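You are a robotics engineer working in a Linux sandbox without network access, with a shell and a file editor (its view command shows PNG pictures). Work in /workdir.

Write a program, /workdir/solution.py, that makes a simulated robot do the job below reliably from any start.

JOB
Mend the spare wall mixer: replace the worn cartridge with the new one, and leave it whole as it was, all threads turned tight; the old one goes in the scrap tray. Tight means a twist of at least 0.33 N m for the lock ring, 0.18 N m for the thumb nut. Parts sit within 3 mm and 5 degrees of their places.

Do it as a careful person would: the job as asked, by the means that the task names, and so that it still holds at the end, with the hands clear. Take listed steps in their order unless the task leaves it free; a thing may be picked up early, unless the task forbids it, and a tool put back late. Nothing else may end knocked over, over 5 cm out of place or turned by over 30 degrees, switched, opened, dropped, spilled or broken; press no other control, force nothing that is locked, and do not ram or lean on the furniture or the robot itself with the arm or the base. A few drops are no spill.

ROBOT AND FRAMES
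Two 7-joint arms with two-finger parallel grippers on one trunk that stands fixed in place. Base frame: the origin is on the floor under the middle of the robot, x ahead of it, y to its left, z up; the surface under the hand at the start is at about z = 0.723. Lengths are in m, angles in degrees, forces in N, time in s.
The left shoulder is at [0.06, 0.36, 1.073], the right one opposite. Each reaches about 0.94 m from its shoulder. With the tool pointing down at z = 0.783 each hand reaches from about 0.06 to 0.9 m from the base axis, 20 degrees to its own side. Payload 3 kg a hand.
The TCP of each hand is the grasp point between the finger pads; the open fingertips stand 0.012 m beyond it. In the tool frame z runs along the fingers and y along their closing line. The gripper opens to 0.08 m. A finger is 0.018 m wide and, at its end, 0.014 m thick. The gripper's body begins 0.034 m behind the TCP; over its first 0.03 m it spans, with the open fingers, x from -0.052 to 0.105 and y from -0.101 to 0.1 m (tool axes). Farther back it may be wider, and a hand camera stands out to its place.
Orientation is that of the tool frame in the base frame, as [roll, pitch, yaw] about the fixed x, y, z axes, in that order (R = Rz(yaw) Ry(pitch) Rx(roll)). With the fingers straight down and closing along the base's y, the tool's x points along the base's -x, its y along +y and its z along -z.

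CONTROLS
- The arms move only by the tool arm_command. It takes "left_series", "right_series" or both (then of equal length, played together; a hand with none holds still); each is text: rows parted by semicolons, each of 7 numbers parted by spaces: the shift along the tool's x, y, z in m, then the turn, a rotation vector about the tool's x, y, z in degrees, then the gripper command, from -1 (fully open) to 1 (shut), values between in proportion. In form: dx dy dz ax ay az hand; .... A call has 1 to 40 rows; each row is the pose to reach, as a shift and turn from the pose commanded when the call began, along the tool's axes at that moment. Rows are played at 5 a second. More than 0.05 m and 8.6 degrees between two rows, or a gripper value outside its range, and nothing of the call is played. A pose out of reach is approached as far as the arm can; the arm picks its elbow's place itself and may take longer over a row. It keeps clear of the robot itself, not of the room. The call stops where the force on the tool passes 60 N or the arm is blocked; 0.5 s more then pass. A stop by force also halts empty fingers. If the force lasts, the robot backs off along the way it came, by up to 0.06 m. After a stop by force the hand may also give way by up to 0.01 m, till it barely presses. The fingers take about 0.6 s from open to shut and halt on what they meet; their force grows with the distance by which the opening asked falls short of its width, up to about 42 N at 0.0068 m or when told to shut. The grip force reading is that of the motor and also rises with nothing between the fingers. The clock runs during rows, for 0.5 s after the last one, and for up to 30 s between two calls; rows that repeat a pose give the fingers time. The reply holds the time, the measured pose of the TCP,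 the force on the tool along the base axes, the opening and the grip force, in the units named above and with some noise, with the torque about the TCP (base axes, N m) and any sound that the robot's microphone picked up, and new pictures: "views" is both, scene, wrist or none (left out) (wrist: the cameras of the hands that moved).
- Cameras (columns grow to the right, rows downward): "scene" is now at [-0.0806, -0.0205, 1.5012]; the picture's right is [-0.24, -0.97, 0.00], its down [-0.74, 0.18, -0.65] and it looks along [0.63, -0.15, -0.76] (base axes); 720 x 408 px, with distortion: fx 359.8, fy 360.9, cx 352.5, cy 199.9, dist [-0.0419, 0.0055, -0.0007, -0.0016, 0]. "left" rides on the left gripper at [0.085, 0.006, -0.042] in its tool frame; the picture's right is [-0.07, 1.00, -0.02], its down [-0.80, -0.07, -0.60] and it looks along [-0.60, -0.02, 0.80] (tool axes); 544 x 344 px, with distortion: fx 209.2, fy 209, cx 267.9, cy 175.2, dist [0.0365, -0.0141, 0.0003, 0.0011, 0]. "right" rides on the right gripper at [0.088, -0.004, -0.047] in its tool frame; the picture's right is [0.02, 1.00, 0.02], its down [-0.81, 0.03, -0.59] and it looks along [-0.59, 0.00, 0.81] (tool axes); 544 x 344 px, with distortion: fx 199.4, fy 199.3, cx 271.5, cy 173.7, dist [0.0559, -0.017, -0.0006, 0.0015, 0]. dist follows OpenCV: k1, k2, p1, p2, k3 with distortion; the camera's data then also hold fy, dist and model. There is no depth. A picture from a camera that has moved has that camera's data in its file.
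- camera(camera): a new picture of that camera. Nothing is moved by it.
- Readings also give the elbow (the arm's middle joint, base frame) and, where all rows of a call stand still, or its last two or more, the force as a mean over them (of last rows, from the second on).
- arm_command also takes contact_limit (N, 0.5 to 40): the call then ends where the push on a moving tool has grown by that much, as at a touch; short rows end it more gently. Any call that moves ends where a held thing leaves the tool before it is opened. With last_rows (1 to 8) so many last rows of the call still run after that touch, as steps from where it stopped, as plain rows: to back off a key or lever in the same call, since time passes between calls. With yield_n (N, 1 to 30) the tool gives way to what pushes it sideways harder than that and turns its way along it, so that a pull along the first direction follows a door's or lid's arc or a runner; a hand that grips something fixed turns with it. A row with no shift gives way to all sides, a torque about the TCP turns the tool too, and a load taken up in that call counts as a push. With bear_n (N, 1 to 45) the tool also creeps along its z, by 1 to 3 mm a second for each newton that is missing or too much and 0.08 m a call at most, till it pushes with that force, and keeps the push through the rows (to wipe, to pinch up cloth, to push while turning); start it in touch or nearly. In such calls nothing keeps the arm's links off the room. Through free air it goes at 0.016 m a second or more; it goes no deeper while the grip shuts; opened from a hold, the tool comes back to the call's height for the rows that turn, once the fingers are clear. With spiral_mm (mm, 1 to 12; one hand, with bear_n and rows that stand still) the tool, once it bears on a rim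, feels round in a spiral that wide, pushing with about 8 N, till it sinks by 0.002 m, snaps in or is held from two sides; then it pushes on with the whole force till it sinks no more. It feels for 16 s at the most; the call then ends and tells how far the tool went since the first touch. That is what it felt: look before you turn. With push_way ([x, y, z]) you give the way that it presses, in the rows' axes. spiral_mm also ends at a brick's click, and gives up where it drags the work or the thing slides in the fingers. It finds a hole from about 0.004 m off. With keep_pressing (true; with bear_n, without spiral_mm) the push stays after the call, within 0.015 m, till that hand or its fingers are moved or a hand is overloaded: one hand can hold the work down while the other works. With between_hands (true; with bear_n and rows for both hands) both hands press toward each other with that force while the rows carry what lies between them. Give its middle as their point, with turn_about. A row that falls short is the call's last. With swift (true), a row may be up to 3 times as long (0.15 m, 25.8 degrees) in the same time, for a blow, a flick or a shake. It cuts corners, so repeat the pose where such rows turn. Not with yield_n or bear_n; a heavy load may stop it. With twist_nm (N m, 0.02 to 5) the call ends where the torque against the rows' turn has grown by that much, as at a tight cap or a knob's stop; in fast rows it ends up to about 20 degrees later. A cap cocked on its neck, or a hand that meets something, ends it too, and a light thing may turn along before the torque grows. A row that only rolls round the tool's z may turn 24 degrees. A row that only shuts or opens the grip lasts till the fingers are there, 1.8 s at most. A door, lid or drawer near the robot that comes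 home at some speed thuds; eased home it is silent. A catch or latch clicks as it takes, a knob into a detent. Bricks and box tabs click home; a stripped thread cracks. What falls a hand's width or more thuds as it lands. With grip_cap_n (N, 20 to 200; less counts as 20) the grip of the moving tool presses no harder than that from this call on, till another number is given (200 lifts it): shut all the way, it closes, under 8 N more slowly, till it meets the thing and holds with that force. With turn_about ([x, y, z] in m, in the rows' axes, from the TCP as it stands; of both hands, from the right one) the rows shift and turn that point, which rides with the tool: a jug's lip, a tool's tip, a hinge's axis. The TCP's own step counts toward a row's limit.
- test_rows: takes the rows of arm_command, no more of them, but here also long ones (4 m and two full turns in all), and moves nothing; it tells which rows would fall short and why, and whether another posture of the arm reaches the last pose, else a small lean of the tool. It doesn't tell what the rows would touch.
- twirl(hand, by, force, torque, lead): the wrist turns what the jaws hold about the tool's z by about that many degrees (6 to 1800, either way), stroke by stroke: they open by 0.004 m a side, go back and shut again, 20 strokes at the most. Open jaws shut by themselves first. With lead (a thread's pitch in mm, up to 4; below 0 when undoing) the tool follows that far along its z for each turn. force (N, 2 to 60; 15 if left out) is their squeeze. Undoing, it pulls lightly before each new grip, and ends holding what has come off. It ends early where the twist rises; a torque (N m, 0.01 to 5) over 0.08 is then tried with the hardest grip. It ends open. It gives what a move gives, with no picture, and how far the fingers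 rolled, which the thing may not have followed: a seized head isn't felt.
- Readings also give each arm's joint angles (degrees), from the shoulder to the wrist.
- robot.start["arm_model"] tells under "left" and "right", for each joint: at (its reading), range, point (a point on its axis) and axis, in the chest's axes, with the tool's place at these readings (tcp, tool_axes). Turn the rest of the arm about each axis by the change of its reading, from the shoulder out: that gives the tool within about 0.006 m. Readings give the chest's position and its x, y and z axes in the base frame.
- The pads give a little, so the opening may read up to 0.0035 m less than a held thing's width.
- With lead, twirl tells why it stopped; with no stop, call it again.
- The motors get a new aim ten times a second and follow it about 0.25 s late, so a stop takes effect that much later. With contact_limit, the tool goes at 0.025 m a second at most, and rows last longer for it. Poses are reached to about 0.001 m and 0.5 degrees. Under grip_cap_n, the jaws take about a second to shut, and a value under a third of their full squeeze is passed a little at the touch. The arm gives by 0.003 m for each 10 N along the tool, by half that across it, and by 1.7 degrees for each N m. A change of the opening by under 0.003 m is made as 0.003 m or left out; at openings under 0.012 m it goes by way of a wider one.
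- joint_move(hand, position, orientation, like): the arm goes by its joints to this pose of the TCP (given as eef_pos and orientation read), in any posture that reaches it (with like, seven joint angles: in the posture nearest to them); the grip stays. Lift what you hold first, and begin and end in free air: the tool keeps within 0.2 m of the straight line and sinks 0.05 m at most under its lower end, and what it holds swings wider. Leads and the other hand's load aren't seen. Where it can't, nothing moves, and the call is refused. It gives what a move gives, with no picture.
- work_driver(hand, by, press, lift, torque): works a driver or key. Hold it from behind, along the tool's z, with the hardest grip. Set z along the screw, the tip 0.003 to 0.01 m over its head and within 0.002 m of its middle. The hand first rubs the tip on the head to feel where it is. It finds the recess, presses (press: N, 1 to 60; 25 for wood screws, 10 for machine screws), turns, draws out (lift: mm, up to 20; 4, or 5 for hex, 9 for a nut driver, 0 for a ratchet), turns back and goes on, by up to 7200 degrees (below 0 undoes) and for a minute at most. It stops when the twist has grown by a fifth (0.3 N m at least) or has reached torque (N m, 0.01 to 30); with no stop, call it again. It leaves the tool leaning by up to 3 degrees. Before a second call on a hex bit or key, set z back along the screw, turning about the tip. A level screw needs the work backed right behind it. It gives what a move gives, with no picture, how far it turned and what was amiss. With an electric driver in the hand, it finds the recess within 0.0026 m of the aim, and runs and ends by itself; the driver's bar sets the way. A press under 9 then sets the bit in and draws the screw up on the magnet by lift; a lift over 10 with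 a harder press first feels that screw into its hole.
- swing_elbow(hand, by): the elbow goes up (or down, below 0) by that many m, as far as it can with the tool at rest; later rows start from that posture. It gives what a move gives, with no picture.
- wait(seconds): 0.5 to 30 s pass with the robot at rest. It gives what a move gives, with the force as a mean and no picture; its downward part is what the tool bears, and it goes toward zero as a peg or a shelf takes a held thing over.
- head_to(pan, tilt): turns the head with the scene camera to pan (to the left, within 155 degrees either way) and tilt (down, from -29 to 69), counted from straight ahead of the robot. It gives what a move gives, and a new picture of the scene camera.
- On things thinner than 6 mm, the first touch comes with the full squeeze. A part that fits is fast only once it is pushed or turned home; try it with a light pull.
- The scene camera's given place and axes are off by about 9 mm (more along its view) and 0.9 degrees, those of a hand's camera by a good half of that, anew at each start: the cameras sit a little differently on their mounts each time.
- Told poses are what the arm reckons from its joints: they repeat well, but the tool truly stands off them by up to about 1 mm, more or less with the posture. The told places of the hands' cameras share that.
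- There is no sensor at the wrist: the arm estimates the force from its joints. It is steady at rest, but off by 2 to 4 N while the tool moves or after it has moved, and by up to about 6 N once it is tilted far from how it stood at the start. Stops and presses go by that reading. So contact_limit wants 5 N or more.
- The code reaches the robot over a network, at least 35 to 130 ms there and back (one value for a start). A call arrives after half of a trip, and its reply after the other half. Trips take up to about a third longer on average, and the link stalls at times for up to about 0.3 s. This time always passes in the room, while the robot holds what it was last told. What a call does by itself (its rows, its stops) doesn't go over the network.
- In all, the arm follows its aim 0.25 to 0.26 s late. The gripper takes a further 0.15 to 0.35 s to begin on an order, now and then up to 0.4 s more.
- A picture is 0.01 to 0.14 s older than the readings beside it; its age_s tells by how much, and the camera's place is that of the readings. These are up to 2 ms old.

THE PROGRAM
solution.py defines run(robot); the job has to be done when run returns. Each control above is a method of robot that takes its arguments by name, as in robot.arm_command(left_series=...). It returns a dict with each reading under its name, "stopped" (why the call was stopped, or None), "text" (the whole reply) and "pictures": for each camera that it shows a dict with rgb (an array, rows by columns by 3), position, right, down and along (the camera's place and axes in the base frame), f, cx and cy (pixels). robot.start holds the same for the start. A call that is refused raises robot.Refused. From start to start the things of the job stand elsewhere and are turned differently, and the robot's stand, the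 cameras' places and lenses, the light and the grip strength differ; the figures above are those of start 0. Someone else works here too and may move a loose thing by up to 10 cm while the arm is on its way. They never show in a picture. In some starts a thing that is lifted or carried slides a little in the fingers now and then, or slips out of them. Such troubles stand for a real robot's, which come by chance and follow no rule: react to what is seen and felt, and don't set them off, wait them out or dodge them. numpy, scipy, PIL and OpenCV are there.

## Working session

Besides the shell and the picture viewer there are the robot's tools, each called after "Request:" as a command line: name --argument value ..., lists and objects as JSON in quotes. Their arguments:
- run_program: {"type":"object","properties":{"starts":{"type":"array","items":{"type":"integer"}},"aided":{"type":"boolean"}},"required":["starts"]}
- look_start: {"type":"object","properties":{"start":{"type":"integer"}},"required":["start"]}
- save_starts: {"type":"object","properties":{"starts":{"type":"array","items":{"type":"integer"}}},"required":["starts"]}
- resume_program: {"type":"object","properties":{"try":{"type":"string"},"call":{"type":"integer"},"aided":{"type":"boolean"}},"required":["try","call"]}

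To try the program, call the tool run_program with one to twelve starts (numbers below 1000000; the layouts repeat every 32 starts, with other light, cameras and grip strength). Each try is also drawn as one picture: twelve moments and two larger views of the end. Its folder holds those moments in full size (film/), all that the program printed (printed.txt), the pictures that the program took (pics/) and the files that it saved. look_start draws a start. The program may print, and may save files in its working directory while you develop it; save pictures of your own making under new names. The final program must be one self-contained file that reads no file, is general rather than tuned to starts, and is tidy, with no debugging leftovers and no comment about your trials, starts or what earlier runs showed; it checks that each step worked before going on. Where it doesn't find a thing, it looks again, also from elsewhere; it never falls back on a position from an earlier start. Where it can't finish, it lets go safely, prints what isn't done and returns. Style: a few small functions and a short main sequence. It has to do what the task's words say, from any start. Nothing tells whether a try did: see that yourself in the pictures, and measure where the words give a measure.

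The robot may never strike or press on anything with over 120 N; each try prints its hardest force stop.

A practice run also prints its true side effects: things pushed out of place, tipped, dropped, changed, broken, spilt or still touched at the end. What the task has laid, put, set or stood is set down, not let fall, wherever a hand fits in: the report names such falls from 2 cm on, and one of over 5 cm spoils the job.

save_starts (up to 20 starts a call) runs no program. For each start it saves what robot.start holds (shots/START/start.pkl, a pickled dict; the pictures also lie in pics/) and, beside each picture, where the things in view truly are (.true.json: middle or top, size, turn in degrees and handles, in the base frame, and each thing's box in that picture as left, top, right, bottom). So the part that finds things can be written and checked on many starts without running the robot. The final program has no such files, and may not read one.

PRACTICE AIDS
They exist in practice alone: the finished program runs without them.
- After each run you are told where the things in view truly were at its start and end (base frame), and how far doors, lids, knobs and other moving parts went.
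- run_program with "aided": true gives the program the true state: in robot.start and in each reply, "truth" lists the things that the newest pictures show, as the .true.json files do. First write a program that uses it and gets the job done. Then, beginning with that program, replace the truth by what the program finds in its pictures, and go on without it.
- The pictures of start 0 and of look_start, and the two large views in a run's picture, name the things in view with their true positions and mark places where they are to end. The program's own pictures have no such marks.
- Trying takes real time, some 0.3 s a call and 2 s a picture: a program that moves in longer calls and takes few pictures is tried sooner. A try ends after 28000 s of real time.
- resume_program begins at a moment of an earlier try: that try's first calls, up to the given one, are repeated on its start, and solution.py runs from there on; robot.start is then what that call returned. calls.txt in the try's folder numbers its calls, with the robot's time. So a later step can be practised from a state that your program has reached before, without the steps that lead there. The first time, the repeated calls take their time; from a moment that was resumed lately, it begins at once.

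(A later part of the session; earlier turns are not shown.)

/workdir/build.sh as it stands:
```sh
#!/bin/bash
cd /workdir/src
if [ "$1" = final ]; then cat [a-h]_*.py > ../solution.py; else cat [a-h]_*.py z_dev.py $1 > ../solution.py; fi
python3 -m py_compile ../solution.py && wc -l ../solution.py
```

Request:
run_program --starts '[125,157,189,140,141,142,143,144]' --aided true

```text
start 125: the program ran to its end; ended at 1759 s after 746 calls; force stops 0; side effects: none; picture: runs/043_start125/film.png
truly, at the start (base frame, m): new cartridge middle [0.564, 0.012, 0.765], turned -146.0 degrees; cover sleeve middle [0.715, 0.097, 0.815], turned -94.0 degrees; mixer lever middle [0.681, 0.099, 0.841], turned -94.0 degrees; thumb nut middle [0.715, 0.097, 0.862], turned -30.0 degrees; scrap top [0.708, -0.245, 0.732], turned -86.0 degrees; scrap tray middle [0.708, -0.245, 0.742], turned -86.0 degrees
truly, at the end (base frame, m): cover sleeve middle [0.715, 0.096, 0.815], turned -94.0 degrees; mixer lever middle [0.681, 0.097, 0.843], turned -90.0 degrees; thumb nut middle [0.715, 0.097, 0.861], turned -10.0 degrees; worn cartridge middle [0.704, -0.248, 0.746], turned -114.0 degrees; scrap top [0.708, -0.245, 0.732], turned -86.0 degrees
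Setback: the part slipped out of the fingers.
Setback: the part slipped out of the fingers.
Setback: the part slid down in the fingers.
The mixer is mended, and the worn cartridge is in the scrap tray.
calls 746 time 1759.2 cpu 90

start 157: the program ran to its end; ended at 1414 s after 597 calls; force stops 0; side effects: none; picture: runs/043_start157/film.png
truly, at the start (base frame, m): new cartridge middle [0.564, 0.012, 0.765], turned -146.0 degrees; cover sleeve middle [0.715, 0.097, 0.815], turned -94.0 degrees; mixer lever middle [0.681, 0.099, 0.841], turned -94.0 degrees; thumb nut middle [0.715, 0.097, 0.862], turned -30.0 degrees; scrap top [0.708, -0.245, 0.732], turned -86.0 degrees; scrap tray middle [0.708, -0.245, 0.742], turned -86.0 degrees
truly, at the end (base frame, m): cover sleeve middle [0.715, 0.097, 0.815], turned -94.0 degrees; mixer lever middle [0.681, 0.099, 0.843], turned -94.0 degrees; thumb nut middle [0.715, 0.097, 0.861], turned 30.0 degrees; worn cartridge middle [0.7, -0.244, 0.769], turned -116.0 degrees; scrap top [0.708, -0.246, 0.732], turned -86.0 degrees
The mixer is mended, and the worn cartridge is in the scrap tray.
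calls 597 time 1413.9 cpu 63

start 189: the program ran to its end; ended at 1540 s after 636 calls; force stops 1, the hardest at 65 N; side effects: none; picture: runs/043_start189/film.png
truly, at the start (base frame, m): new cartridge middle [0.564, 0.012, 0.765], turned -147.0 degrees; cover sleeve middle [0.715, 0.097, 0.815], turned -94.0 degrees; mixer lever middle [0.681, 0.099, 0.841], turned -94.0 degrees; thumb nut middle [0.715, 0.097, 0.862], turned -30.0 degrees; scrap top [0.707, -0.245, 0.732], turned -86.0 degrees; scrap tray middle [0.707, -0.245, 0.742], turned -86.0 degrees
truly, at the end (base frame, m): cover sleeve middle [0.715, 0.097, 0.815], turned -93.0 degrees; mixer lever middle [0.681, 0.099, 0.843], turned -94.0 degrees; thumb nut middle [0.715, 0.097, 0.861], turned 26.0 degrees; worn cartridge middle [0.7, -0.244, 0.769], turned -116.0 degrees; scrap top [0.707, -0.245, 0.732], turned -86.0 degrees
Setback: the part slipped out of the fingers.
The mixer is mended, and the worn cartridge is in the scrap tray.
calls 636 time 1540.4 cpu 78

start 140: the program ran to its end; ended at 1455 s after 618 calls; force stops 0; side effects: none; picture: runs/043_start140/film.png
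truly, at the start (base frame, m): new cartridge middle [0.491, 0.239, 0.75], turned 11.0 degrees; cover sleeve middle [0.669, 0.349, 0.805], turned -76.0 degrees; mixer lever middle [0.633, 0.34, 0.834], turned -76.0 degrees; thumb nut middle [0.669, 0.349, 0.854], turned -76.0 degrees; scrap top [0.736, 0.099, 0.714], turned -74.0 degrees
truly, at the end (base frame, m): cover sleeve middle [0.67, 0.349, 0.804], turned -76.0 degrees; mixer lever middle [0.634, 0.339, 0.834], turned -74.0 degrees; thumb nut middle [0.669, 0.349, 0.854], turned 26.0 degrees; worn cartridge middle [0.733, 0.098, 0.754], turned -74.0 degrees; scrap top [0.737, 0.098, 0.714], turned -74.0 degrees
Setback: the part slipped out of the fingers.
The mixer is mended, and the worn cartridge is in the scrap tray.
calls 618 time 1455.4 cpu 73

start 141: the program ran to its end; ended at 1496 s after 591 calls; force stops 0; side effects: none; picture: runs/043_start141/film.png
truly, at the start (base frame, m): new cartridge middle [0.614, 0.33, 0.755], turned 130.0 degrees; cover sleeve middle [0.735, 0.24, 0.811], turned -89.0 degrees; mixer lever middle [0.696, 0.239, 0.841], turned -89.0 degrees; thumb nut middle [0.735, 0.24, 0.863], turned 177.0 degrees; scrap top [0.745, -0.067, 0.718], turned -102.0 degrees; scrap tray middle [0.745, -0.067, 0.727], turned -102.0 degrees
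truly, at the end (base frame, m): cover sleeve middle [0.735, 0.24, 0.811], turned -108.0 degrees; mixer lever middle [0.697, 0.238, 0.842], turned -87.0 degrees; thumb nut middle [0.735, 0.24, 0.863], turned 8.0 degrees; worn cartridge middle [0.74, -0.068, 0.759], turned -87.0 degrees; scrap top [0.746, -0.068, 0.718], turned -102.0 degrees
The mixer is mended, and the worn cartridge is in the scrap tray.
calls 591 time 1496.0 cpu 71

start 142: the program ran to its end; ended at 1434 s after 639 calls; force stops 0; side effects: none; picture: runs/043_start142/film.png
truly, at the start (base frame, m): new cartridge middle [0.71, -0.13, 0.76], turned -47.0 degrees; cover sleeve middle [0.721, 0.106, 0.815], turned -87.0 degrees; mixer lever middle [0.684, 0.103, 0.845], turned -87.0 degrees; thumb nut middle [0.721, 0.106, 0.865], turned -87.0 degrees; scrap top [0.737, -0.222, 0.724], turned -86.0 degrees
truly, at the end (base frame, m): cover sleeve middle [0.721, 0.106, 0.815], turned -86.0 degrees; mixer lever middle [0.685, 0.103, 0.845], turned -86.0 degrees; thumb nut middle [0.721, 0.106, 0.865], turned -11.0 degrees; worn cartridge middle [0.731, -0.223, 0.764], turned -88.0 degrees; scrap top [0.737, -0.222, 0.724], turned -86.0 degrees
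The mixer is mended, and the worn cartridge is in the scrap tray.
calls 639 time 1434.4 cpu 75

start 143: the program ran to its end; ended at 1317 s after 551 calls; force stops 0; side effects: none; picture: runs/043_start143/film.png
truly, at the start (base frame, m): new cartridge middle [0.733, 0.009, 0.764], turned -67.0 degrees; cover sleeve middle [0.622, 0.172, 0.818], turned -80.0 degrees; mixer lever middle [0.586, 0.165, 0.845], turned -80.0 degrees; thumb nut middle [0.622, 0.172, 0.869], turned 133.0 degrees; scrap top [0.621, -0.121, 0.729], turned -139.0 degrees; scrap tray middle [0.621, -0.121, 0.739], turned -139.0 degrees
truly, at the end (base frame, m): cover sleeve middle [0.622, 0.173, 0.818], turned -80.0 degrees; mixer lever middle [0.586, 0.165, 0.847], turned -79.0 degrees; thumb nut middle [0.622, 0.172, 0.867], turned -175.0 degrees; worn cartridge middle [0.62, -0.121, 0.768], turned -79.0 degrees; scrap top [0.621, -0.121, 0.729], turned -139.0 degrees
The mixer is mended, and the worn cartridge is in the scrap tray.
calls 551 time 1317.4 cpu 66

start 144: the program ran to its end; ended at 1522 s after 714 calls; force stops 0; side effects: none; picture: runs/043_start144/film.png
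truly, at the start (base frame, m): new cartridge middle [0.644, -0.005, 0.752], turned -106.0 degrees; cover sleeve middle [0.687, 0.232, 0.802], turned -77.0 degrees; mixer lever middle [0.653, 0.224, 0.828], turned -77.0 degrees; thumb nut middle [0.687, 0.232, 0.849], turned -94.0 degrees; scrap top [0.752, 0.02, 0.719], turned -9.0 degrees
truly, at the end (base frame, m): cover sleeve middle [0.687, 0.231, 0.802], turned 69.0 degrees; mixer lever middle [0.654, 0.223, 0.829], turned -75.0 degrees; thumb nut middle [0.687, 0.232, 0.848], turned 73.0 degrees; worn cartridge middle [0.748, 0.019, 0.756], turned -83.0 degrees; scrap top [0.752, 0.02, 0.719], turned -9.0 degrees
Setback: the part slipped out of the fingers.
Setback: the part slipped out of the fingers.
Setback: the part slipped out of the fingers.
Setback: the fingers met something beside the cover sleeve.
The mixer is mended, and the worn cartridge is in the scrap tray.
calls 714 time 1521.6 cpu 116
```

```bash
cd /workdir && ./build.sh final && sed -n 1,420p solution.py
```

```text
1336 ../solution.py
"""Mends the spare wall mixer: takes it apart, swaps the cartridge and builds it up again.

Poses are 4 x 4 matrices in the base frame. A part's frame has its origin under its axis, z along
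the axis and -x toward its blade or key. The mixer's frame lies likewise on the table. A hand's
frame has its origin at the TCP, z toward the wrist and -x toward the camera.
"""
import itertools
from contextlib import suppress
from dataclasses import dataclass
from functools import cached_property

import cv2
import numpy as np
from numpy.linalg import inv, norm
from scipy import ndimage
from scipy.optimize import least_squares
from scipy.sparse.csgraph import dijkstra
from scipy.spatial import ConvexHull, cKDTree
from scipy.spatial.transform import Rotation

MM = 0.001


class Trouble(Exception):
    """A step did not work."""


# ---------------------------------------------------------------- geometry

def pose(x=0.0, y=0.0, z=0.0, yaw=0.0, pitch=0.0, roll=0.0):
    """The pose, or array of poses, with this shift and these turns in degrees."""
    values = np.stack(np.broadcast_arrays(x, y, z, yaw, pitch, roll), -1)
    flat = values.reshape(-1, 6)
    result = np.tile(np.eye(4), (len(flat), 1, 1))
    result[:, :3, :3] = Rotation.from_euler("ZYX", flat[:, 3:], degrees=True).as_matrix()
    result[:, :3, 3] = flat[:, :3]
    return result.reshape(*values.shape[:-1], 4, 4)


def numbers(frame):
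    """The arguments for which pose() gives this frame."""
    return np.r_[frame[:3, 3], Rotation.from_matrix(frame[:3, :3]).as_euler("ZYX", degrees=True)]


def placed(frame, points):
    return np.asarray(points) @ frame[:3, :3].T + frame[:3, 3]


def raised(frame, height):
    return pose(z=height) @ frame


def bearing(vector):
    return np.degrees(np.arctan2(vector[1], vector[0]))


def tilt_of(frame):
    return np.degrees(np.arccos(np.clip(frame[2, 2], -1, 1)))


def wrapped(angle, middle=0.0):
    return (angle - middle + 180) % 360 - 180 + middle


def apart(a, b):
    """The level distance between two poses."""
    return norm(a[:2, 3] - b[:2, 3])


def paced(way, step=5 * MM, turn=3):
    """The numbers of poses spread evenly along this way of such numbers, at most a step and a turn apart."""
    legs = np.diff(way, axis=0, prepend=way[:1])
    count = np.maximum(norm(legs[:, :3], axis=1) / step, norm(legs[:, 3:], axis=1) / turn).cumsum()
    ticks = np.linspace(0, count[-1], int(count[-1]) + 2)
    return np.transpose([np.interp(ticks, count, column) for column in way.T])


def level_grid(centre, reach, step):
    ticks = np.arange(-round(reach / step), round(reach / step) + 1) * step
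    x, y = np.meshgrid(ticks, ticks, indexing="ij")
    return np.dstack([x, y, 0 * x]) + centre


def block(*ranges, step=8):
    """Points all over a box, from its ranges along x, y and z in mm."""
    ticks = [np.linspace(low, high, int((high - low) / step) + 2) for low, high in ranges]
    points = np.stack(np.meshgrid(*ticks), -1).reshape(-1, 3)
    return points[((points == points.min(0)) | (points == points.max(0))).any(1)] * MM


def lathe(*profile, sides=32):
    """The corners of a turned solid with these (radius, height) pairs."""
    angle = (np.arange(sides) + 0.5) * 2 * np.pi / sides
    return np.concatenate([np.c_[r * np.cos(angle), r * np.sin(angle), 0 * angle + z] for r, z in profile])


def bar(*sections):
    """The corners of a bar along x with these (x, half width, bottom, top) sections."""
    return np.array([[x, side * half, z] for x, half, *heights in sections for z in heights for side in (-1, 1)])


class Shape:
    """Short edge pieces of some convex solids and of the rims of their holes, all given in mm."""

    def __init__(self, solids, rims, unit):
        self.hulls = [ConvexHull(corners * unit) for corners in solids]
        self.middle = self.hulls[0].min_bound / 2 + self.hulls[0].max_bound / 2
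        self.core = lathe((0.8, 0.4), (0.8, 0.7), sides=8) * self.hulls[0].max_bound
        edges = []
        for hull in self.hulls:
            for (face, k), other in np.ndenumerate(hull.neighbors):
                n0, n1 = hull.equations[[face, other], :3]
                if face < other and n0 @ n1 < 0.999:
                    edges.append((*hull.points[np.delete(hull.simplices[face], k)], n0, n1, n0 @ n1 < 0.87))
        for rim in rims:
            normal, rim = [0, 0, 1 if rim[0, 2] else -1], rim * unit
            edges += [(a, b, normal, normal, True) for a, b in zip(rim, np.roll(rim, 1, 0))]
        pieces = []
        for a, b, *faces in edges:
            count = 1 if norm(b - a) < 6 * MM else int(norm(b - a) / (3 * MM)) + 1
            pieces += [(a + (b - a) * (k + 0.5) / count, (b - a) / count, *faces) for k in range(count)]
        self.points, self.spans, *self.normals, self.sharp = map(np.array, zip(*pieces))

    def resting(self, frame):
        """The pose, turned like this frame, in which the shape touches z = 0 with its middle over the origin."""
        return pose(*-placed(frame, self.middle)[:2], -placed(frame, self.points)[:, 2].min()) @ frame

    def outline(self, eyes):
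        """Which pieces show as an edge from each of these places."""
        front0, front1 = (eyes @ n.T > (n * self.points).sum(1) for n in self.normals)
        return (front0 != front1) | (front0 & self.sharp)

    def hides(self, points, eye):
        hidden = np.zeros(len(points), bool)
        for hull in self.hulls:
            normals, offsets = hull.equations[:, :3].T, hull.equations[:, 3] + 0.3 * MM
            rate = (eye - points) @ normals + 1e-12
            crossing = -(points @ normals + offsets) / rate
            hidden |= np.where(rate < 0, crossing, 0).max(1) < np.where(rate > 0, crossing, 1).min(1)
        return hidden


# ---------------------------------------------------------------- arms

TOOL = np.diag([-1.0, 1.0, -1.0, 1.0])  # the tool's frame in the hand's, and the other way round
TIPS, PALM, WRIST, WIDE = 12 * MM, 34 * MM, 210 * MM, 80 * MM
ARM_FOLDED, ARM_LENGTH = 0.32, 0.77  # from the shoulder to the wrist, with some to spare
EASY_POSTURE = [15, -15, 5, 135, 0, 60, 20]
GRIPPER_BODY = block((-105, 52), (-101, 101), (34, 110), step=11)


class Arm:
    """One arm with its last readings."""

    def __init__(self, robot, name):
        self.robot, self.name = robot, name
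        self.side = 1 if name == "left" else -1
        self.shoulder = np.array([0.06, 0.36 * self.side, 1.073])
        self.home = pose(0.36, 0.52 * self.side, 1.08)
        self.mount, self.gap = None, WIDE
        self.holding = self.sag = 0.0  # the width that the jaws shut on, and how far that part has slid down
        self.read(robot.start)

    def read(self, reply):
        self.hand = pose(*reply[f"{self.name}_eef_pos"], *reply[f"{self.name}_orientation"][::-1]) @ TOOL
        self.opening, self.force = reply[f"{self.name}_opening"], np.array(reply[f"{self.name}_wrist_force"])
        joints = np.array(reply[f"{self.name}_joint angles"])
        self.wound, self.twisted = self.side * (joints[6] + 45), any(abs(joints[:3]) > [110, 90, 90])
        return reply.get("stopped")

    def heading(self, frame):
        return bearing(frame[:3, 3] - self.shoulder)

    def wrist_turn(self, hand):
        """How far the last joint stands from the middle of its range."""
        return wrapped(bearing(hand[:, 0]) - self.heading(hand) + 45 * self.side)

    def stretch(self, hand):
        return norm(placed(hand, [0, 0, WRIST]) - self.shoulder)

    def covers(self, point, short):
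        """Whether the arm gets this near the point without crossing over to the other arm."""
        offset = point - self.shoulder
        return norm(offset[:2]) < ARM_LENGTH + short and self.side * bearing(offset) > -62

    def reaches(self, hand):
        return (ARM_FOLDED < self.stretch(hand) < ARM_LENGTH and abs(self.wrist_turn(hand)) < 145
                and self.covers(hand[:3, 3], WRIST))

    def way_to(self, goal):
        """The numbers of this pose and of the goal, turning the way round that the wrist allows."""
        ends = np.array([numbers(self.hand), numbers(goal)])
        ends[:, 3] = [wrapped(self.wrist_turn(end), middle) + self.heading(end) - 45 * self.side
                      for end, middle in ((self.hand, self.wound), (goal, self.wound / 5))]
        return ends

    def series(self, hands):
        steps = TOOL @ inv(self.hand) @ hands @ TOOL
        turns = Rotation.from_matrix(steps[:, :3, :3]).as_rotvec(degrees=True)
        rows = [[*step[:3, 3], *turn, 1 - 2 * self.gap / WIDE] for step, turn in zip(steps, turns)]
        return {f"{self.name}_series": "; ".join(" ".join(f"{value:.5f}" for value in row) for row in rows)}

    def play(self, hands, **options):
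        stopped = self.read(self.robot.arm_command(**self.series(hands), **options))
        if "left the tool" in str(stopped) or self.opening < 2.5 * MM < self.holding:
            self.holding = 0.0
            raise Trouble("the part slipped out of the fingers")
        if self.opening < 0.75 * self.holding:
            self.holding, self.sag = self.opening, 20 * MM
            raise Trouble("the part slid down in the fingers")
        return stopped

    def follow(self, way, step):
        """Goes along this way through free air, by `step` a row at most."""
        hands = pose(*paced(way, step, 7.5)[1:].T)
        for first in range(0, len(hands), 22):
            if self.play(hands[first:first + 22]):
                raise Trouble(f"something stopped the {self.name} arm")

    def move(self, goal, step=35 * MM):
        self.follow(self.way_to(goal), step)

    def untwist(self):
        """Goes high up, and there by the joints into a posture that is far from their ends."""
        self.move(raised(self.hand, self.home[2, 3] - self.hand[2, 3]))
        self.move(pose(0.45, 0.25 * self.side, self.home[2, 3]))
        self.read(self.robot.joint_move(hand=self.name, position=self.hand[:3, 3].tolist(),
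                                        orientation=[180, 0, 180], like=EASY_POSTURE))

    def settle(self, goal, within):
        """Makes good what the hand is short of a pose close by."""
        for _ in range(3):
            self.move(goal)
            miss = numbers(inv(goal) @ self.hand)
            if norm(miss[:3]) < within:
                break
        if norm(miss[:3]) > within + 3 * MM or norm(miss[3:]) > 3:
            raise Trouble(f"the {self.name} arm falls short")

    def press(self, depth, force, step=2 * MM):
        """Goes straight down by this much at most. Tells whether it met something."""
        sinks = np.linspace(0, -depth, min(int(abs(depth) / step) + 2, 41))[1:]
        return bool(self.play(raised(self.hand, sinks), contact_limit=force))

    def push(self, force):
        """Pushes down with this force (below 0: pulls up), giving way to side forces, and eases off again."""
        rest, aim, height = self.force, self.hand[:3, 3], self.hand[2, 3]
        for _ in range(24):
            step = np.r_[0.12 * (self.force - rest)[:2], -2.5 * np.sign(force)] * MM
            aim = aim + step
            if self.play([pose(*step) @ self.hand]):
                return
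            if (self.force - rest)[2] / force > 1 or abs(self.hand[2, 3] - height) > 20 * MM:
                break
        self.play([pose(*self.hand[:3, 3] - aim) @ self.hand] * 2)

    def jaws(self, gap):
        self.gap, self.holding, self.sag = min(gap, WIDE), 0.0, 0.0
        self.play([self.hand])
        self.holding = self.opening if gap == 0 else 0.0

    def twirl(self, **settings):
        """Turns what is between the jaws, and tells why that ended early, if it did."""
        stopped = self.read(self.robot.twirl(hand=self.name, force=40, **settings))
        self.gap, self.holding = min(self.opening, WIDE), 0.0
        return stopped

    def fingers(self, gap):
        """Points on each of the two fingers, in the hand's frame."""
        points = block((-9.5, 9.5), (0, 15), (-12, 34))
        points[:, 1] = gap / 2 + points[:, 1] * np.interp(points[:, 2], [0, PALM], [1, 1.8])
        return [points, points * [1, -1, 1]]

    def bulk(self, gap):
        return np.concatenate([GRIPPER_BODY, *self.fingers(gap)])

    def look(self):
        picture = self.robot.camera(camera=self.name)["pictures"][self.name]
        return View(picture, self.mount, [placed(self.hand, finger) for finger in self.fingers(self.opening)])


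# ---------------------------------------------------------------- pictures

class View:
    """A picture with its camera. `mount` corrects the camera's told place and axes."""

    def __init__(self, picture, mount=None, fingers=()):
        self.picture, self.fingers = picture, fingers
        self.rgb = np.asarray(picture["rgb"], np.float32)
        self.lens = np.array([[picture["f"], 0, picture["cx"]],
                              [0, picture.get("fy", picture["f"]), picture["cy"]], [0, 0, 1]])
        self.distortion = np.array(picture.get("dist", np.zeros(5)), float)
        logs = np.log(cv2.GaussianBlur(self.rgb, (0, 0), 0.7) + 6)
        layers = [logs[..., 0] - logs[..., 1], logs[..., 0] - logs[..., 2], logs[..., 1]]
        self.red, self.warmth, self.light = (layer - np.median(layer) for layer in layers)
        self.fields = {}
        self.remount(np.zeros(6) if mount is None else mount)

    def remount(self, mount):
        told = np.array([self.picture[name] for name in ("right", "down", "along")], float)
        self.eye = self.picture["position"] + mount[:3] @ told
        self.axes = Rotation.from_rotvec(mount[3:]).as_matrix() @ told

    def pixels(self, points):
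        local = (points - self.eye) @ self.axes.T
        x, y = (local[..., k] / np.maximum(local[..., 2], MM) for k in (0, 1))
        k1, k2, p1, p2, k3 = self.distortion
        rr = np.minimum(x * x + y * y, 4)
        gain = 1 + rr * (k1 + rr * (k2 + rr * k3))
        bent = [x * gain + 2 * p1 * x * y + p2 * (rr + 2 * x * x),
                y * gain + 2 * p2 * x * y + p1 * (rr + 2 * y * y)]
        return np.stack(bent, -1) * self.lens.diagonal()[:2] + self.lens[:2, 2]

    def sample(self, layer, points, outside=np.nan):
        """The values of a picture layer where these points show."""
        rows_columns = np.moveaxis(self.pixels(points), -1, 0)[::-1]
        return ndimage.map_coordinates(np.where(self.free, layer, outside), rows_columns, float, 1, cval=outside)

    @cached_property
    def free(self):
        """Where the hand's own fingers are not in the way."""
        mask = np.ones(self.rgb.shape[:2], np.uint8)
        for corners in self.fingers:
            cv2.fillConvexPoly(mask, cv2.convexHull(self.pixels(corners).round().astype(np.int32)), 0)
        return mask > 0

    @cached_property
    def ridges(self):
        """Thin edges at twice the picture's size, as the cosine and sine of twice their direction."""
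        image = cv2.resize(np.sqrt(self.rgb + 10), None, fx=2, fy=2, interpolation=cv2.INTER_CUBIC)
        dy, dx = np.gradient(cv2.GaussianBlur(image, (0, 0), 1.4), axis=(0, 1))
        doubled = ((dx + 1j * dy) ** 2).sum(2)
        slope, angle = np.sqrt(abs(doubled)), np.angle(doubled) / 2
        grid, across = np.indices(slope.shape), np.array([np.sin(angle), np.cos(angle)])
        beside = np.maximum(*(ndimage.map_coordinates(slope, grid + k * across, order=1) for k in (-1, 1)))
        edges = -doubled * (slope > beside) / (slope ** 2 + (4 * np.median(slope)) ** 2 + 1e-6)
        return np.dstack([edges.real, edges.imag]).astype(np.float32)

    @cached_property
    def busy(self):
        """Which pixels have clear edges near them."""
        edges = cv2.GaussianBlur(norm(self.ridges, axis=2) ** 3, (0, 0), 8)[::2, ::2]
        return ndimage.maximum_filter(edges, 25) > 0.03

    def pale_spots(self):
        """How far each pixel is the middle of a small spot that is paler than all around it."""
        level = np.log(self.rgb[..., 0] + 20)
        xx, xy, yy = (ndimage.gaussian_filter(level, 2.2, order) for order in ((0, 2), (1, 1), (2, 0)))
        return ndimage.gaussian_filter(np.maximum(0, -xx - yy - np.hypot(xx - yy, 2 * xy)), 1.5) * 5

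    def edge_match(self, starts, ends, blur):
        """For short lines in space: their images as complex numbers, and how well an edge runs along each."""
        if blur not in self.fields:
            self.fields[blur] = cv2.GaussianBlur(self.ridges, (0, 0), 2 * blur) * 5 * blur
        a, b = self.pixels(starts), self.pixels(ends)
        at, line = (a + b).T[::-1], (b - a) @ [1, 1j] + 1e-9
        cos, sin = (ndimage.map_coordinates(self.fields[blur][..., k], at + 0.5, order=1) for k in (0, 1))
        free = ndimage.map_coordinates(self.free, at / 2, order=0)
        return line, np.where(free, ((cos + 1j * sin) * line.conj() / line).real, np.nan)


def outline_score(views, shape, poses, blur, shown=None):
    """For each pose, the share of the shape's outline that lies on edges in the pictures."""
    total, length = np.zeros(len(poses)), np.full(len(poses), 1e-6)
    turns, shifts = poses[:, :3, :3], poses[:, :3, 3]
    for k, view in enumerate(views):
        outline = shape.outline(np.einsum("nij,ni->nj", turns, view.eye - shifts))
        which, piece = np.nonzero(outline if shown is None else outline & shown[k])
        middles = np.einsum("nij,nj->ni", turns[which], shape.points[piece]) + shifts[which]
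        halves = np.einsum("nij,nj->ni", turns[which], shape.spans[piece]) / 2
        line, match = view.edge_match(middles - halves, middles + halves, blur)
        total += np.bincount(which, abs(line) * np.nan_to_num(match), len(poses))
        length += np.bincount(which, abs(line) * np.where(np.isnan(match), 0.3, 1), len(poses))
    return total / length


def weakest_score(views, shape, frame):
    """The outline's score in the direction where it is worst, so that a straight edge alone counts for nothing."""
    sums = np.full(2, 1e-6)
    for view in views:
        eye = placed(inv(frame), view.eye)
        shown = shape.outline(eye) & ~shape.hides(shape.points, eye)
        starts, ends = (placed(frame, shape.points + half * shape.spans)[shown] for half in (-0.5, 0.5))
        line, match = view.edge_match(starts, ends, 0.7)
        weights = np.array([np.nan_to_num(match), np.where(np.isnan(match), 0.3, 1)])
        sums += weights @ abs(line) - abs(weights @ (line ** 2 / abs(line)))
    return sums[0] / sums[1]


def fit_outline(views, shape, guess, spread):
    """The best pose near the guess, and its score. `spread` is the doubt in each argument of pose(), in level axes."""
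    random = np.random.default_rng(0)
    pivot = pose(*placed(guess, shape.middle), bearing(guess[:, 1]) - 90)
    offset = inv(pivot) @ guess
    best, scatter = np.zeros(6), np.diag(np.square(spread))
    for blur in (2, 2, 1.2, 1.2, 1.2, 0.7, 0.7, 0.7, 0.7):
        shown = [~shape.hides(shape.points, placed(inv(guess), view.eye)) for view in views]
        trials = np.vstack([best, random.multivariate_normal(best, scatter, 300)])
        scores = outline_score(views, shape, pivot @ pose(*trials.T) @ offset, blur, shown)
        leaders = trials[np.argsort(-scores)[:30]]
        best, scatter = leaders[0], 1.5 * np.cov(leaders.T)
        guess = pivot @ pose(*best) @ offset
    return guess, scores.max()


# ---------------------------------------------------------------- the mixer's make

# Lengths are in mm for a mixer of the usual size; the cameras measure the size of this one.
MARKS = np.array([[0, 46.35, 55], [0, -46.35, 55],  # the hot and the cold dot, then the board's screws
                  [47.4, 116.45, 16.7], [47.4, -115.55, 16.7], [-38.1, 116.45, 16.7], [-38.1, -115.55, 16.7]])
BOARD = (-52, 62), (-129, 129), (0, 16)
CASTINGS = [((-24, 24), (-24, 24), (0, 70)), ((-12, 12), (-12, 12), (0, 82)), ((-10, 10), (-86, 86), (0, 55)),
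            ((-28, 28), (-104, 104), (0, 27)), ((24, 155), (-10, 95), (0, 58))]
COLLAR_TOP, STUD_TOP, SPOUT_END = 82, 134.8, 150
CARTRIDGE = [lathe((12.2, 0), (12.2, 33.1)), lathe((8.6, 33.1), (8.6, 40.8)), lathe((5.8, 40.8), (5.8, 58.3), sides=4),
             lathe((2.7, 58.3), (2.7, 72.5), sides=16), bar((-12, 2.1, 14, 19.9), (-15.8, 2.1, 14, 19.9))]
COLOURS = {
    "wood": lambda view: (view.warmth > 0.3) & (view.red > 0.08) & (view.red < 0.5),
    "red": lambda view: view.red > 0.55,
    "blue": lambda view: view.warmth < -0.4,
```

```bash
cd /workdir && sleep 2; sed -n 421,860p solution.py
```

```text
    "brass": lambda view: (view.warmth > 0.6) & (view.red < 0.55),
    "brown": lambda view: (view.warmth > 0.25) & (view.red < 0.55),
    "black": lambda view: (view.light < -0.35) & (abs(view.warmth) < 0.35),
    "chrome": lambda view: abs(view.warmth) < 0.35,
}


@dataclass(eq=False)
class Part:
    name: str
    shape: Shape
    colour: str
    seat: float  # the height of its foot in the whole mixer
    holds: list  # ways to grip it: TCP over its foot, width, degrees between like grips; the first is for fitting
    keyed: bool = False  # whether it fits only one way round
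    proud: float = 0.0  # how far over its seat it rests until it is screwed or pushed home
    thread: tuple = None  # pitch in mm, and the torque that counts as tight
    pose: np.ndarray = None  # None while it is not known where or how it lies
    trace: np.ndarray = None  # where to look for it first then

    @property
    def middle(self):
        return placed(self.pose, self.shape.middle)

    @property
    def upright(self):
        return tilt_of(self.pose) < 30

    @property
    def heading(self):
        """The bearing along which it lies when it has fallen over."""
        return bearing(self.pose[:, 0 if self.name == "lever" else 2])

    @cached_property
    def rests(self):
        """For each face that it may lie on, its poses on a level ground; the upright ones first."""
        if self.name == "lever":
            faces = [(face, 6) for face in pose(pitch=[0, -8, -5, -5], roll=[0, 180, 90, -90])]
        elif self.keyed:
            faces = [(pose(), 72), (pose(pitch=90), 10)]
        else:
            faces = [(pose(), 360), (pose(pitch=90), 10), (pose(pitch=180), 360)]
        return [pose(yaw=np.arange(0, 360, step)) @ self.shape.resting(face) for face, step in faces]


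def make_parts(unit):
    """The parts from the top down, and the new cartridge."""
    def part(name, solids, rims, colour, seat, ledges, proud=0.0, **more):
        palm_over_stud = (STUD_TOP - seat - proud) * unit - PALM
        holds = [(max(ledge * unit + TIPS + 1.5 * MM, palm_over_stud), width * unit, turn)
                 for ledge, width, turn in ledges]
        return Part(name, Shape(solids, rims, unit), colour, seat * unit, holds, proud=proud * unit, **more)

    blade = bar((-11, 8, 1.2, 10.2), (-77, 5.9, 0.3, 9.7), (-79.8, 3.4, 0.3, 9.7))
    stem_and_neck = [(42, 8, 90), (33.6, 17, 15)]
    return [
        part("thumb nut", [lathe((11.7, 0), (11.7, 14.3), (10, 17.3))], [lathe((2.9, 0), sides=12)],
             "black", 123.3, [(3, 23, 15)], proud=4.5, thread=(1.0, 0.18)),
        part("lever", [lathe((13, 0), (13, 18.5), (10.7, 20)), blade], [lathe((6.1, z), sides=4) for z in (0, 20)],
             "chrome", 103.3, [(3, 26, 180)], keyed=True),
        part("cover sleeve", [lathe((25, 0), (25, 29), (23, 32.1))], [lathe((9.2, 32.1)), lathe((22, 0))],
             "chrome", 70.3, [(2, 49.5, 15)]),
        part("lock ring", [lathe((20.6, 0), (20.6, 26.3))], [lathe((8.9, 26.3)), lathe((17, 0))],
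             "brass", 73, [(2, 41.3, 15)], proud=4.5, thread=(1.5, 0.33)),
        part("worn cartridge", CARTRIDGE, [], "brown", 61.5, stem_and_neck, keyed=True, proud=11.5),
        part("new cartridge", CARTRIDGE, [], "blue", 61.5, stem_and_neck, keyed=True, proud=11.5),
    ]


# ---------------------------------------------------------------- the work place

TRAY_RIM = [((x, x), (-60, 60), (28, 28)) for x in (-49, 49)] + [((-49, 49), (y, y), (28, 28)) for y in (-60, 60)]
TRAY_FLOOR, CLEARANCE = 4 * MM, 15 * MM
LANE = block((-100, -100), (-140, 140), (0, 0))  # kept free before the board, to carry parts along
WORK_AREA = np.array([[x, y, 0] for x in np.arange(-0.24, 0.01, 0.02) for y in np.arange(-0.3, 0.31, 0.02)])


class Bench:
    """What is known of the work place, and the arms' ways through it."""

    def __init__(self, robot):
        self.robot = robot
        self.arms = [Arm(robot, "left"), Arm(robot, "right")]
        self.mixer = self.tray = self.held = self.grip = None  # grip: the held part's pose in the hand
        self.unit, self.parts = MM, []

    def seat(self, part):
        return raised(self.mixer, part.seat)

    @property
    def palm_on_stud(self):
        """The height of the TCP at which the palm meets the cartridge's stud."""
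        return self.mixer[2, 3] + STUD_TOP * self.unit - PALM

    def on_mixer(self, part):
        return part.pose is not None and apart(part.pose, self.mixer) < 15 * MM

    def over_tray(self, points):
        return self.tray is not None and (abs(placed(inv(self.tray), points)[..., :2]) < [0.049, 0.06]).all(-1)

    def on_table(self, part):
        return part.pose is not None and not self.on_mixer(part) and not self.over_tray(part.middle)

    def floor(self, points):
        """These points, let down on the table, the board or the tray's floor."""
        local = placed(inv(self.mixer), points)[..., :2] / self.unit
        low, high = np.transpose(BOARD)
        over_board = ((low[:2] < local) & (local < high[:2])).all(-1)
        height = over_board * high[2] * self.unit + self.over_tray(points) * TRAY_FLOOR
        return np.stack([points[..., 0], points[..., 1], self.mixer[2, 3] + height], -1)

    def whereabouts(self, part):
        """The part's pose or, while that is not known, the likeliest one."""
        if part.pose is not None:
            return part.pose
        lost_at = pose(*self.floor(part.trace))
        return self.seat(part) if apart(lost_at, self.mixer) < 0.06 else lost_at

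    def obstacles(self, leave_out):
        points = [placed(self.mixer, block(*box) * self.unit / MM) for box in [BOARD, *CASTINGS]]
        points += [placed(self.tray, block(*box)) for box in TRAY_RIM if self.tray is not None]
        points += [placed(self.whereabouts(part), part.shape.points) for part in self.parts if part not in leave_out]
        return np.concatenate(points)

    def headroom(self, leave_out=(), margin=6 * MM):
        """A function that tells how far points stay above all that stands on the table within the margin."""
        def cells(points):
            return tuple(np.clip((points[:, :2] + [0, 0.9]) / (3 * MM), 0, 599).astype(int).T)

        heights, solid = np.full((600, 600), self.mixer[2, 3]), self.obstacles(leave_out)
        np.maximum.at(heights, cells(solid), solid[:, 2])
        heights = ndimage.maximum_filter(heights, 2 * round(margin / (3 * MM)) + 1)
        return lambda points: points[:, 2] - heights[cells(points)]

    def safe_heights(self, way, bulk):
        """For each pose of the way, how low the hand may be with these points on it."""
        room = self.headroom([self.held])
        return np.array([hand[2, 3] - room(placed(hand, bulk)).min() + CLEARANCE for hand in pose(*way.T)])

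    def travel(self, goal):
        """Takes the empty hand to the goal, high enough to pass over everything, and feels its way down."""
        arm = self.arm
        if arm.twisted:
            arm.untwist()
        level = self.safe_heights(paced(arm.way_to(goal)), arm.bulk(arm.opening)).max()
        if apart(arm.hand, goal) > 0.05:
            level = max(level, self.mixer[2, 3] + 0.11)
        if arm.hand[2, 3] < level - MM:
            arm.move(raised(arm.hand, level - arm.hand[2, 3]), 15 * MM)
        if goal[2, 3] < level - MM:
            arm.move(raised(goal, level - goal[2, 3]))
            if arm.press(level - goal[2, 3], 12, 5 * MM):
                raise Trouble("the hand met something on its way down")
        arm.move(goal)

    def route(self, start, end):
        """The corners of the way that keeps a load lowest: round other things rather than over them."""
        within_reach = [point for point in placed(self.mixer, WORK_AREA[::2]) if self.arm.covers(point, -0.05)]
        stations = np.array([end, start, *within_reach])
        stations[:, 2] = self.mixer[2, 3] - 5 * MM
        legs = np.linspace(stations[:, None], stations, 40)
        heights = [-self.headroom([self.held], margin * MM)(legs.reshape(-1, 3)) for margin in (15, 30, 45)]
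        costs = np.reshape(heights, (-1, *legs.shape[1:3])).mean(0) * (norm(legs[-1] - legs[0], axis=2) + 5 * MM)
        onward, taken = dijkstra(costs, indices=0, return_predecessors=True)[1], [1]
        while taken[-1]:
            taken.append(onward[taken[-1]])
        return stations[taken]

    def carry(self, goal):
        """Takes the held part to the goal, slowly and low over the table, so that it cannot fall far."""
        arm, points = self.arm, self.held.shape.points / MM
        load = placed(self.grip, block(*zip(points.min(0), points.max(0))))
        ends = arm.way_to(goal @ inv(self.grip))
        route = self.route(*(placed(pose(*end), load.mean(0)) for end in ends))
        way = np.linspace(*ends, len(route))
        way[:, :3] += route - np.linspace(route[0], route[-1], len(route))
        way = paced(way)
        heights = self.safe_heights(way, np.vstack([arm.bulk(arm.opening), load]))
        way[:, 2] = ndimage.maximum_filter1d(np.maximum(heights, ends[:, 2].min()), 5)
        arm.follow(np.vstack([ends[0], way]), 11 * MM)

    def change_to(self, arm):
        if arm is not self.arm:
            self.travel(self.arm.home)
            self.arm = arm
            arm.untwist()
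        if arm.mount is None:
            known = self.mixer, self.unit
            survey_mixer(self)
            self.mixer, self.unit = known

    def reach_for(self, point, short):
        """Goes on with the first arm if it gets this near the point, or else with the nearer one."""
        nearer = min(self.arms, key=lambda arm: norm(point - arm.shoulder))
        self.change_to(self.arms[0] if self.arms[0].covers(point, short) else nearer)

    def behind(self, points):
        """How far points lie behind the end of the spout, where the leaflet may stand."""
        return placed(inv(self.mixer), points)[..., 0] - SPOUT_END * self.unit

    def drawn_in(self, hand):
        """The pose moved toward the robot until the hand is clear of the leaflet and within reach."""
        hand = pose(*-max(0, self.behind(hand[:3, 3]) + 0.115) * self.mixer[:3, 0]) @ hand
        inward = (self.arm.shoulder - hand[:3, 3]) * [0.01, 0.01, 0]
        while self.arm.stretch(hand) > ARM_LENGTH:
            hand = pose(*inward) @ hand
        while self.arm.stretch(hand) < ARM_FOLDED:
            hand = pose(x=0.01) @ hand
        return hand

    def look_from(self, hand):
        hand = self.drawn_in(hand)
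        room = self.headroom()(placed(hand, self.arm.bulk(self.arm.opening))).min()
        self.travel(raised(hand, max(0, CLEARANCE - room)))
        return self.arm.look()

    def look_around(self, point):
        """Three close pictures of this point, by an arm that gets near it."""
        self.reach_for(point, 0.03)
        above = self.drawn_in(raised(pose(*point), 0.04))
        turn = np.interp(apart(above, pose(*point)), [0.04, 0.2], [90, 40])
        turn *= np.sign(self.arm.wrist_turn(self.arm.hand) - 45 * self.arm.side)
        return [self.look_from(above @ pose(yaw=self.arm.heading(above) + way * turn)) for way in (1, -1, 0)]

    def look_about(self, first):
        """Wide pictures, one by one: of this point, then of all the table."""
        points = placed(self.mixer, [(x, y, 0) for x in (0, -0.2) for y in (-0.5, -0.25, 0, 0.25)])
        for point in [first, *sorted(points, key=lambda point: norm(point - first))]:
            self.reach_for(point, 0.15)
            above = pose(*point[:2], self.mixer[2, 3] + 0.22, bearing(self.mixer[:, 0])) @ pose(x=-0.04)
            lean = np.interp(apart(self.drawn_in(above), above), [0, 0.15], [15, -10])
            yield self.look_from(above @ pose(pitch=lean))


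# ---------------------------------------------------------------- finding things

MOUNT, PLACE, EVERYTHING = slice(0, 6), slice(6, 9), slice(0, 11)  # the unknowns of fit_mixer
ROUGH_TABLE, TABLE_FRONT = 0.723, 0.32  # about how high the table is, and how near it may come
GOOD_MATCH = 0.25


def spot_board(views):
    """The mixer's rough pose from the sides and the ends of its wooden board."""
    step = 5 * MM
    grid = level_grid([TABLE_FRONT + 0.8, 0, ROUGH_TABLE + 15 * MM], 0.7, step)
    seen = np.array([view.sample(COLOURS["wood"](view), grid) for view in views])
    wood = np.nansum(seen, 0) / np.maximum(np.isfinite(seen).sum(0), 1)
    best, found = 0.1, None
    for yaw in range(-60, 61, 3):
        beyond = abs(placed(pose(yaw=-yaw), level_grid(0, 0.18, step)))[..., :2] - [0.06, 0.136]
        score = norm(grid[..., :2], axis=2) < 1.1
        for axis in (0, 1):
            inner, outer = ((abs(beyond.max(2) - mid) < 0.0125) & (beyond.argmax(2) == axis) for mid in (-0.012, 0.018))
            kernel = inner / inner.sum() - outer / outer.sum()
            score = score * cv2.filter2D(wood, -1, kernel, borderType=cv2.BORDER_REPLICATE).clip(0)
        if score.max() > best:
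            best, found = score.max(), pose(*grid.reshape(-1, 3)[score.argmax(), :2], ROUGH_TABLE, yaw)
    if found is None:
        raise Trouble("the mixer's board does not show")
    return found


def find_mark(view, point, red, reach):
    """The pixel of a small round spot near this point that is redder, or else bluer, than its ground."""
    grid = level_grid(point, reach + 8 * MM, 0.5 * MM)
    patch = view.sample(view.red if red else -view.warmth, grid)
    if np.isnan(patch).any():
        return None
    disc = cv2.getStructuringElement(cv2.MORPH_ELLIPSE, (25, 25))
    spots = cv2.morphologyEx(cv2.GaussianBlur(patch, (0, 0), 1).astype(np.float32), cv2.MORPH_TOPHAT, disc)
    peak = (cv2.GaussianBlur(spots, (0, 0), 3) * (norm(grid - point, axis=2) < reach)).argmax()
    labels = ndimage.label(spots > 0.4 * spots.flat[peak])[0]
    blob = labels == labels.flat[peak]
    if spots.flat[peak] < 0.2 or blob.sum() < 30:
        return None
    narrow, wide = 4 * np.sqrt(np.linalg.eigvalsh(np.cov(grid[blob][:, :2].T)))
    if wide > min(12 * MM, 1.5 * narrow):
        return None
    return view.pixels(np.average(grid[blob], 0, np.minimum(spots[blob] / spots.flat[peak] - 0.4, 0.3)))


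def fit_mixer(bench, views, unknowns):
    """Fits the camera's mount and the mixer's place, turn and size to the marks. Tells whether they agree."""
    mount = np.zeros(6) if bench.arm.mount is None else bench.arm.mount
    values = np.r_[mount, numbers(bench.mixer)[:4], bench.unit / MM]

    def marks(trial):
        values[unknowns] = trial
        for view in views:
            view.remount(values[MOUNT])
        return placed(pose(*values[6:10]), MARKS * values[10] * MM)

    def misses(trial):
        points = marks(trial)
        return np.concatenate([view.pixels(points[k]) - pixel for view, k, pixel in seen] + [20 * values[MOUNT]])

    for reach in (5, 4) if unknowns == PLACE else (16, 10, 5, 4):
        seen = [(view, k, pixel) for k, point in enumerate(marks(values[unknowns])) for view in views
                if (pixel := find_mark(view, point, k == 0, reach * MM)) is not None]
        loss = "soft_l1" if reach > 5 else "cauchy"
        fit = least_squares(misses, values[unknowns].copy(), loss=loss, f_scale=0.5, x_scale="jac")
        agreeing = (norm(misses(fit.x)[:-6].reshape(-1, 2), axis=1) < 1).sum()
    if agreeing < 2 * len(views) + 1:
        return False
    bench.arm.mount, bench.mixer, bench.unit = values[MOUNT], pose(*values[6:10]), values[10] * MM
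    return True


def survey_mixer(bench):
    """Shifted views give the mixer's size, turned and leaning ones the camera's mount."""
    middle = raised(bench.mixer, 0.05)
    heading = bench.arm.heading(middle) - bearing(middle[:, 0])
    turns = [pose(pitch=-40), pose(roll=-35), pose(roll=35),
             *pose(yaw=heading + np.array([90, 70, 0, -70, -90]), pitch=[0, -30, 0, -30, 0])]
    stands = [pose(z=0.25), pose(y=0.09, z=0.17), pose(y=-0.09, z=0.17), pose(x=-0.15, z=0.1),
              *(turn @ pose(z=0.15) for turn in turns)]
    if not fit_mixer(bench, [bench.look_from(middle @ stand) for stand in stands], EVERYTHING):
        raise Trouble("the marks on the mixer do not show")


def find_mixer(bench):
    """Finds the mixer, first in the opening pictures and else by turning the head."""
    def pictures():
        yield bench.robot.start["pictures"]
        for pan, tilt in itertools.product((0, 25, -25), (48, 60)):
            for arm in bench.arms:
                arm.move(arm.home)
            yield bench.robot.head_to(pan=pan, tilt=tilt)["pictures"]

    for shown in pictures():
        try:
            bench.mixer = spot_board([View(picture) for picture in shown.values()])
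            bench.arms.sort(key=lambda arm: norm(bench.mixer[:3, 3] - arm.shoulder))
            bench.arm, idle = bench.arms
            idle.move(idle.home)
            bench.mixer = spot_board([bench.look_from(raised(bench.mixer, 0.3))])
            return survey_mixer(bench)
        except Trouble as trouble:
            print(f"Looking again: {trouble}.")
    raise Trouble("the mixer is nowhere to be seen")


def spot_tray(bench, view):
    """The pose of the red tray if the picture shows its four sides, or None."""
    grid = level_grid([*view.eye[:2], bench.mixer[2, 3] + 26 * MM], 0.4, 2 * MM)
    red = view.sample(COLOURS["red"](view), grid)
    labels = ndimage.label(ndimage.binary_opening(red > 0.5))[0]
    if not labels.any():
        return None
    blob = labels == np.bincount(labels[labels > 0]).argmax()
    centre, sides, yaw = cv2.minAreaRect(grid[blob][:, :2].astype(np.float32))
    if min(sides) < 0.075 or max(sides) > 0.17 or np.isnan(red[ndimage.binary_dilation(blob)]).sum() > 35:
        return None
    yaw += 90 * (sides[0] > sides[1])
    return pose(*centre, bench.mixer[2, 3], wrapped(2 * yaw) / 2)


def find_tray(bench):
    first = placed(bench.mixer, [0, -0.15, 0]) if bench.tray is None else bench.tray[:3, 3]
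    for view in bench.look_about(first):
        if (tray := spot_tray(bench, view)) is not None:
            bench.tray = tray
            return
    raise Trouble("the scrap tray is nowhere to be seen")


def colour_share(views, part, poses):
    """For each pose, how much of the part's body shows in its colour."""
    points = part.shape.core @ poses[:, :3, :3].transpose(0, 2, 1) + poses[:, None, :3, 3]
    seen = np.hstack([view.sample(COLOURS[part.colour](view), points) for view in views])
    return np.nansum(seen, 1) / (np.isfinite(seen).sum(1) + 1)


def likely_poses(views, part, spots, rests, alike=45):
    """Of these resting poses on these spots, the best few with their scores. They differ in place or by this turn."""
    spots = spots[colour_share(views, part, pose(*spots.T) @ rests[0]) > 0.35]
    if not len(spots):
        return
    batches = np.array_split(pose(*spots.T), len(spots) * len(rests) // 2000 + 1)
    scores = np.concatenate([outline_score(views, part.shape, (some[:, None] @ rests).reshape(-1, 4, 4), 2)
                             for some in batches]).reshape(len(spots), -1)
    turns, least = np.linspace(0, 360, len(rests), endpoint=False), 0.7 * max(GOOD_MATCH, scores.max())
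    for _ in range(4):
        spot, rest = np.unravel_index(scores.argmax(), scores.shape)
        if scores[spot, rest] > least:
            yield pose(*spots[spot]) @ rests[rest], scores[spot, rest]
        scores[np.ix_(norm(spots - spots[spot], axis=1) < 20 * MM, abs(wrapped(turns - turns[rest])) <= alike)] = 0


def turned_to_key(views, part, found, unit):
    """The pose of the new cartridge, turned to where its key shows as a pale spot."""
    poses = found @ pose(yaw=np.arange(0, 360, 3))
    scores = outline_score(views, part.shape, poses, 1)
    keys = (poses @ [-14.3 * unit, 0, 18.5 * unit, 1])[:, :3]
    for view in views:
        hidden = part.shape.hides(placed(inv(found), keys + 0.03 * (view.eye - keys)), placed(inv(found), view.eye))
        scores += ~hidden * (view.sample(view.pale_spots(), keys, 0.01) - 0.01)
    return fit_outline(views, part.shape, poses[scores.argmax()], [MM, MM, 0, 3, 0, 0])[0]


def matches(bench, views, part, centre, fallen):
    """The fitted poses, with scores, of the part near the centre: on the mixer, upright, or fallen in any way."""
    if apart(pose(*centre), bench.mixer) < 40 * MM:
        spots = raised(bench.seat(part), np.arange(0, entry(bench, part), MM))[:, :3, 3]
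        for guess, _ in likely_poses(views, part, spots, pose(yaw=bearing(bench.mixer[:, 0])) @ part.rests[0]):
            yield fit_outline(views, part.shape, guess, [MM, MM, MM, 3 * part.keyed, 1, 1])
    spots = bench.floor(level_grid(centre, 20 * MM, 2.5 * MM).reshape(-1, 3))
    for rests in part.rests if fallen else part.rests[:1]:
        for guess, _ in likely_poses(views, part, spots, rests):
            found, score = fit_outline(views, part.shape, guess, [MM, MM, 0.6 * MM, 4 * (len(rests) > 1), 0, 0])
            yield found, score
            if fallen:
                roll = 15 * (abs(found[2, 0]) < 0.5)
                leaning, score = fit_outline(views, part.shape, found, [3 * MM, 3 * MM, 4 * MM, 5, 15, roll])
                yield leaning, 0.8 * score


def measure(bench, part, guess, fallen=False):
    """Looks closely for the part near the guessed pose. Tells whether it is there."""
    centre = np.r_[placed(guess, part.shape.middle)[:2], placed(guess, part.shape.points)[:, 2].max()]
    views = bench.look_around(centre)
    found, score = max(matches(bench, views, part, centre, fallen), key=lambda match: match[1], default=(guess, 0))
    score = min(score, 1.4 * weakest_score(views, part.shape, found))
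    doubt = (1.3 if part.colour == "chrome" else 1) if fallen else 0.8
    if score < doubt * GOOD_MATCH or colour_share(views, part, found[None])[0] < 0.55:
        return False
    part.pose = found
    if part.colour == "blue" and part.upright and norm((found - bench.seat(part))[:3, 3]) > 4 * MM:
        part.pose = turned_to_key(views, part, found, bench.unit)
    return True


def sightings(bench, view, part):
    """The three likeliest poses of the part on the table, from one wide picture."""
    spots = bench.floor(level_grid(view.eye + 0.25 * view.axes[2], 0.26, 4 * MM).reshape(-1, 3))
    vacant = (bench.headroom(bench.parts)(spots) > -20 * MM) & (bench.behind(spots) < 0) & (spots[:, 0] > TABLE_FRONT)
    spots = spots[vacant & (view.sample(view.busy, spots) > 0)]
    guesses = [guess for rests in part.rests for guess in likely_poses([view], part, spots, rests, 180)]
    return [guess for guess, _ in sorted(guesses, key=lambda guess: -guess[1])[:3]]
```

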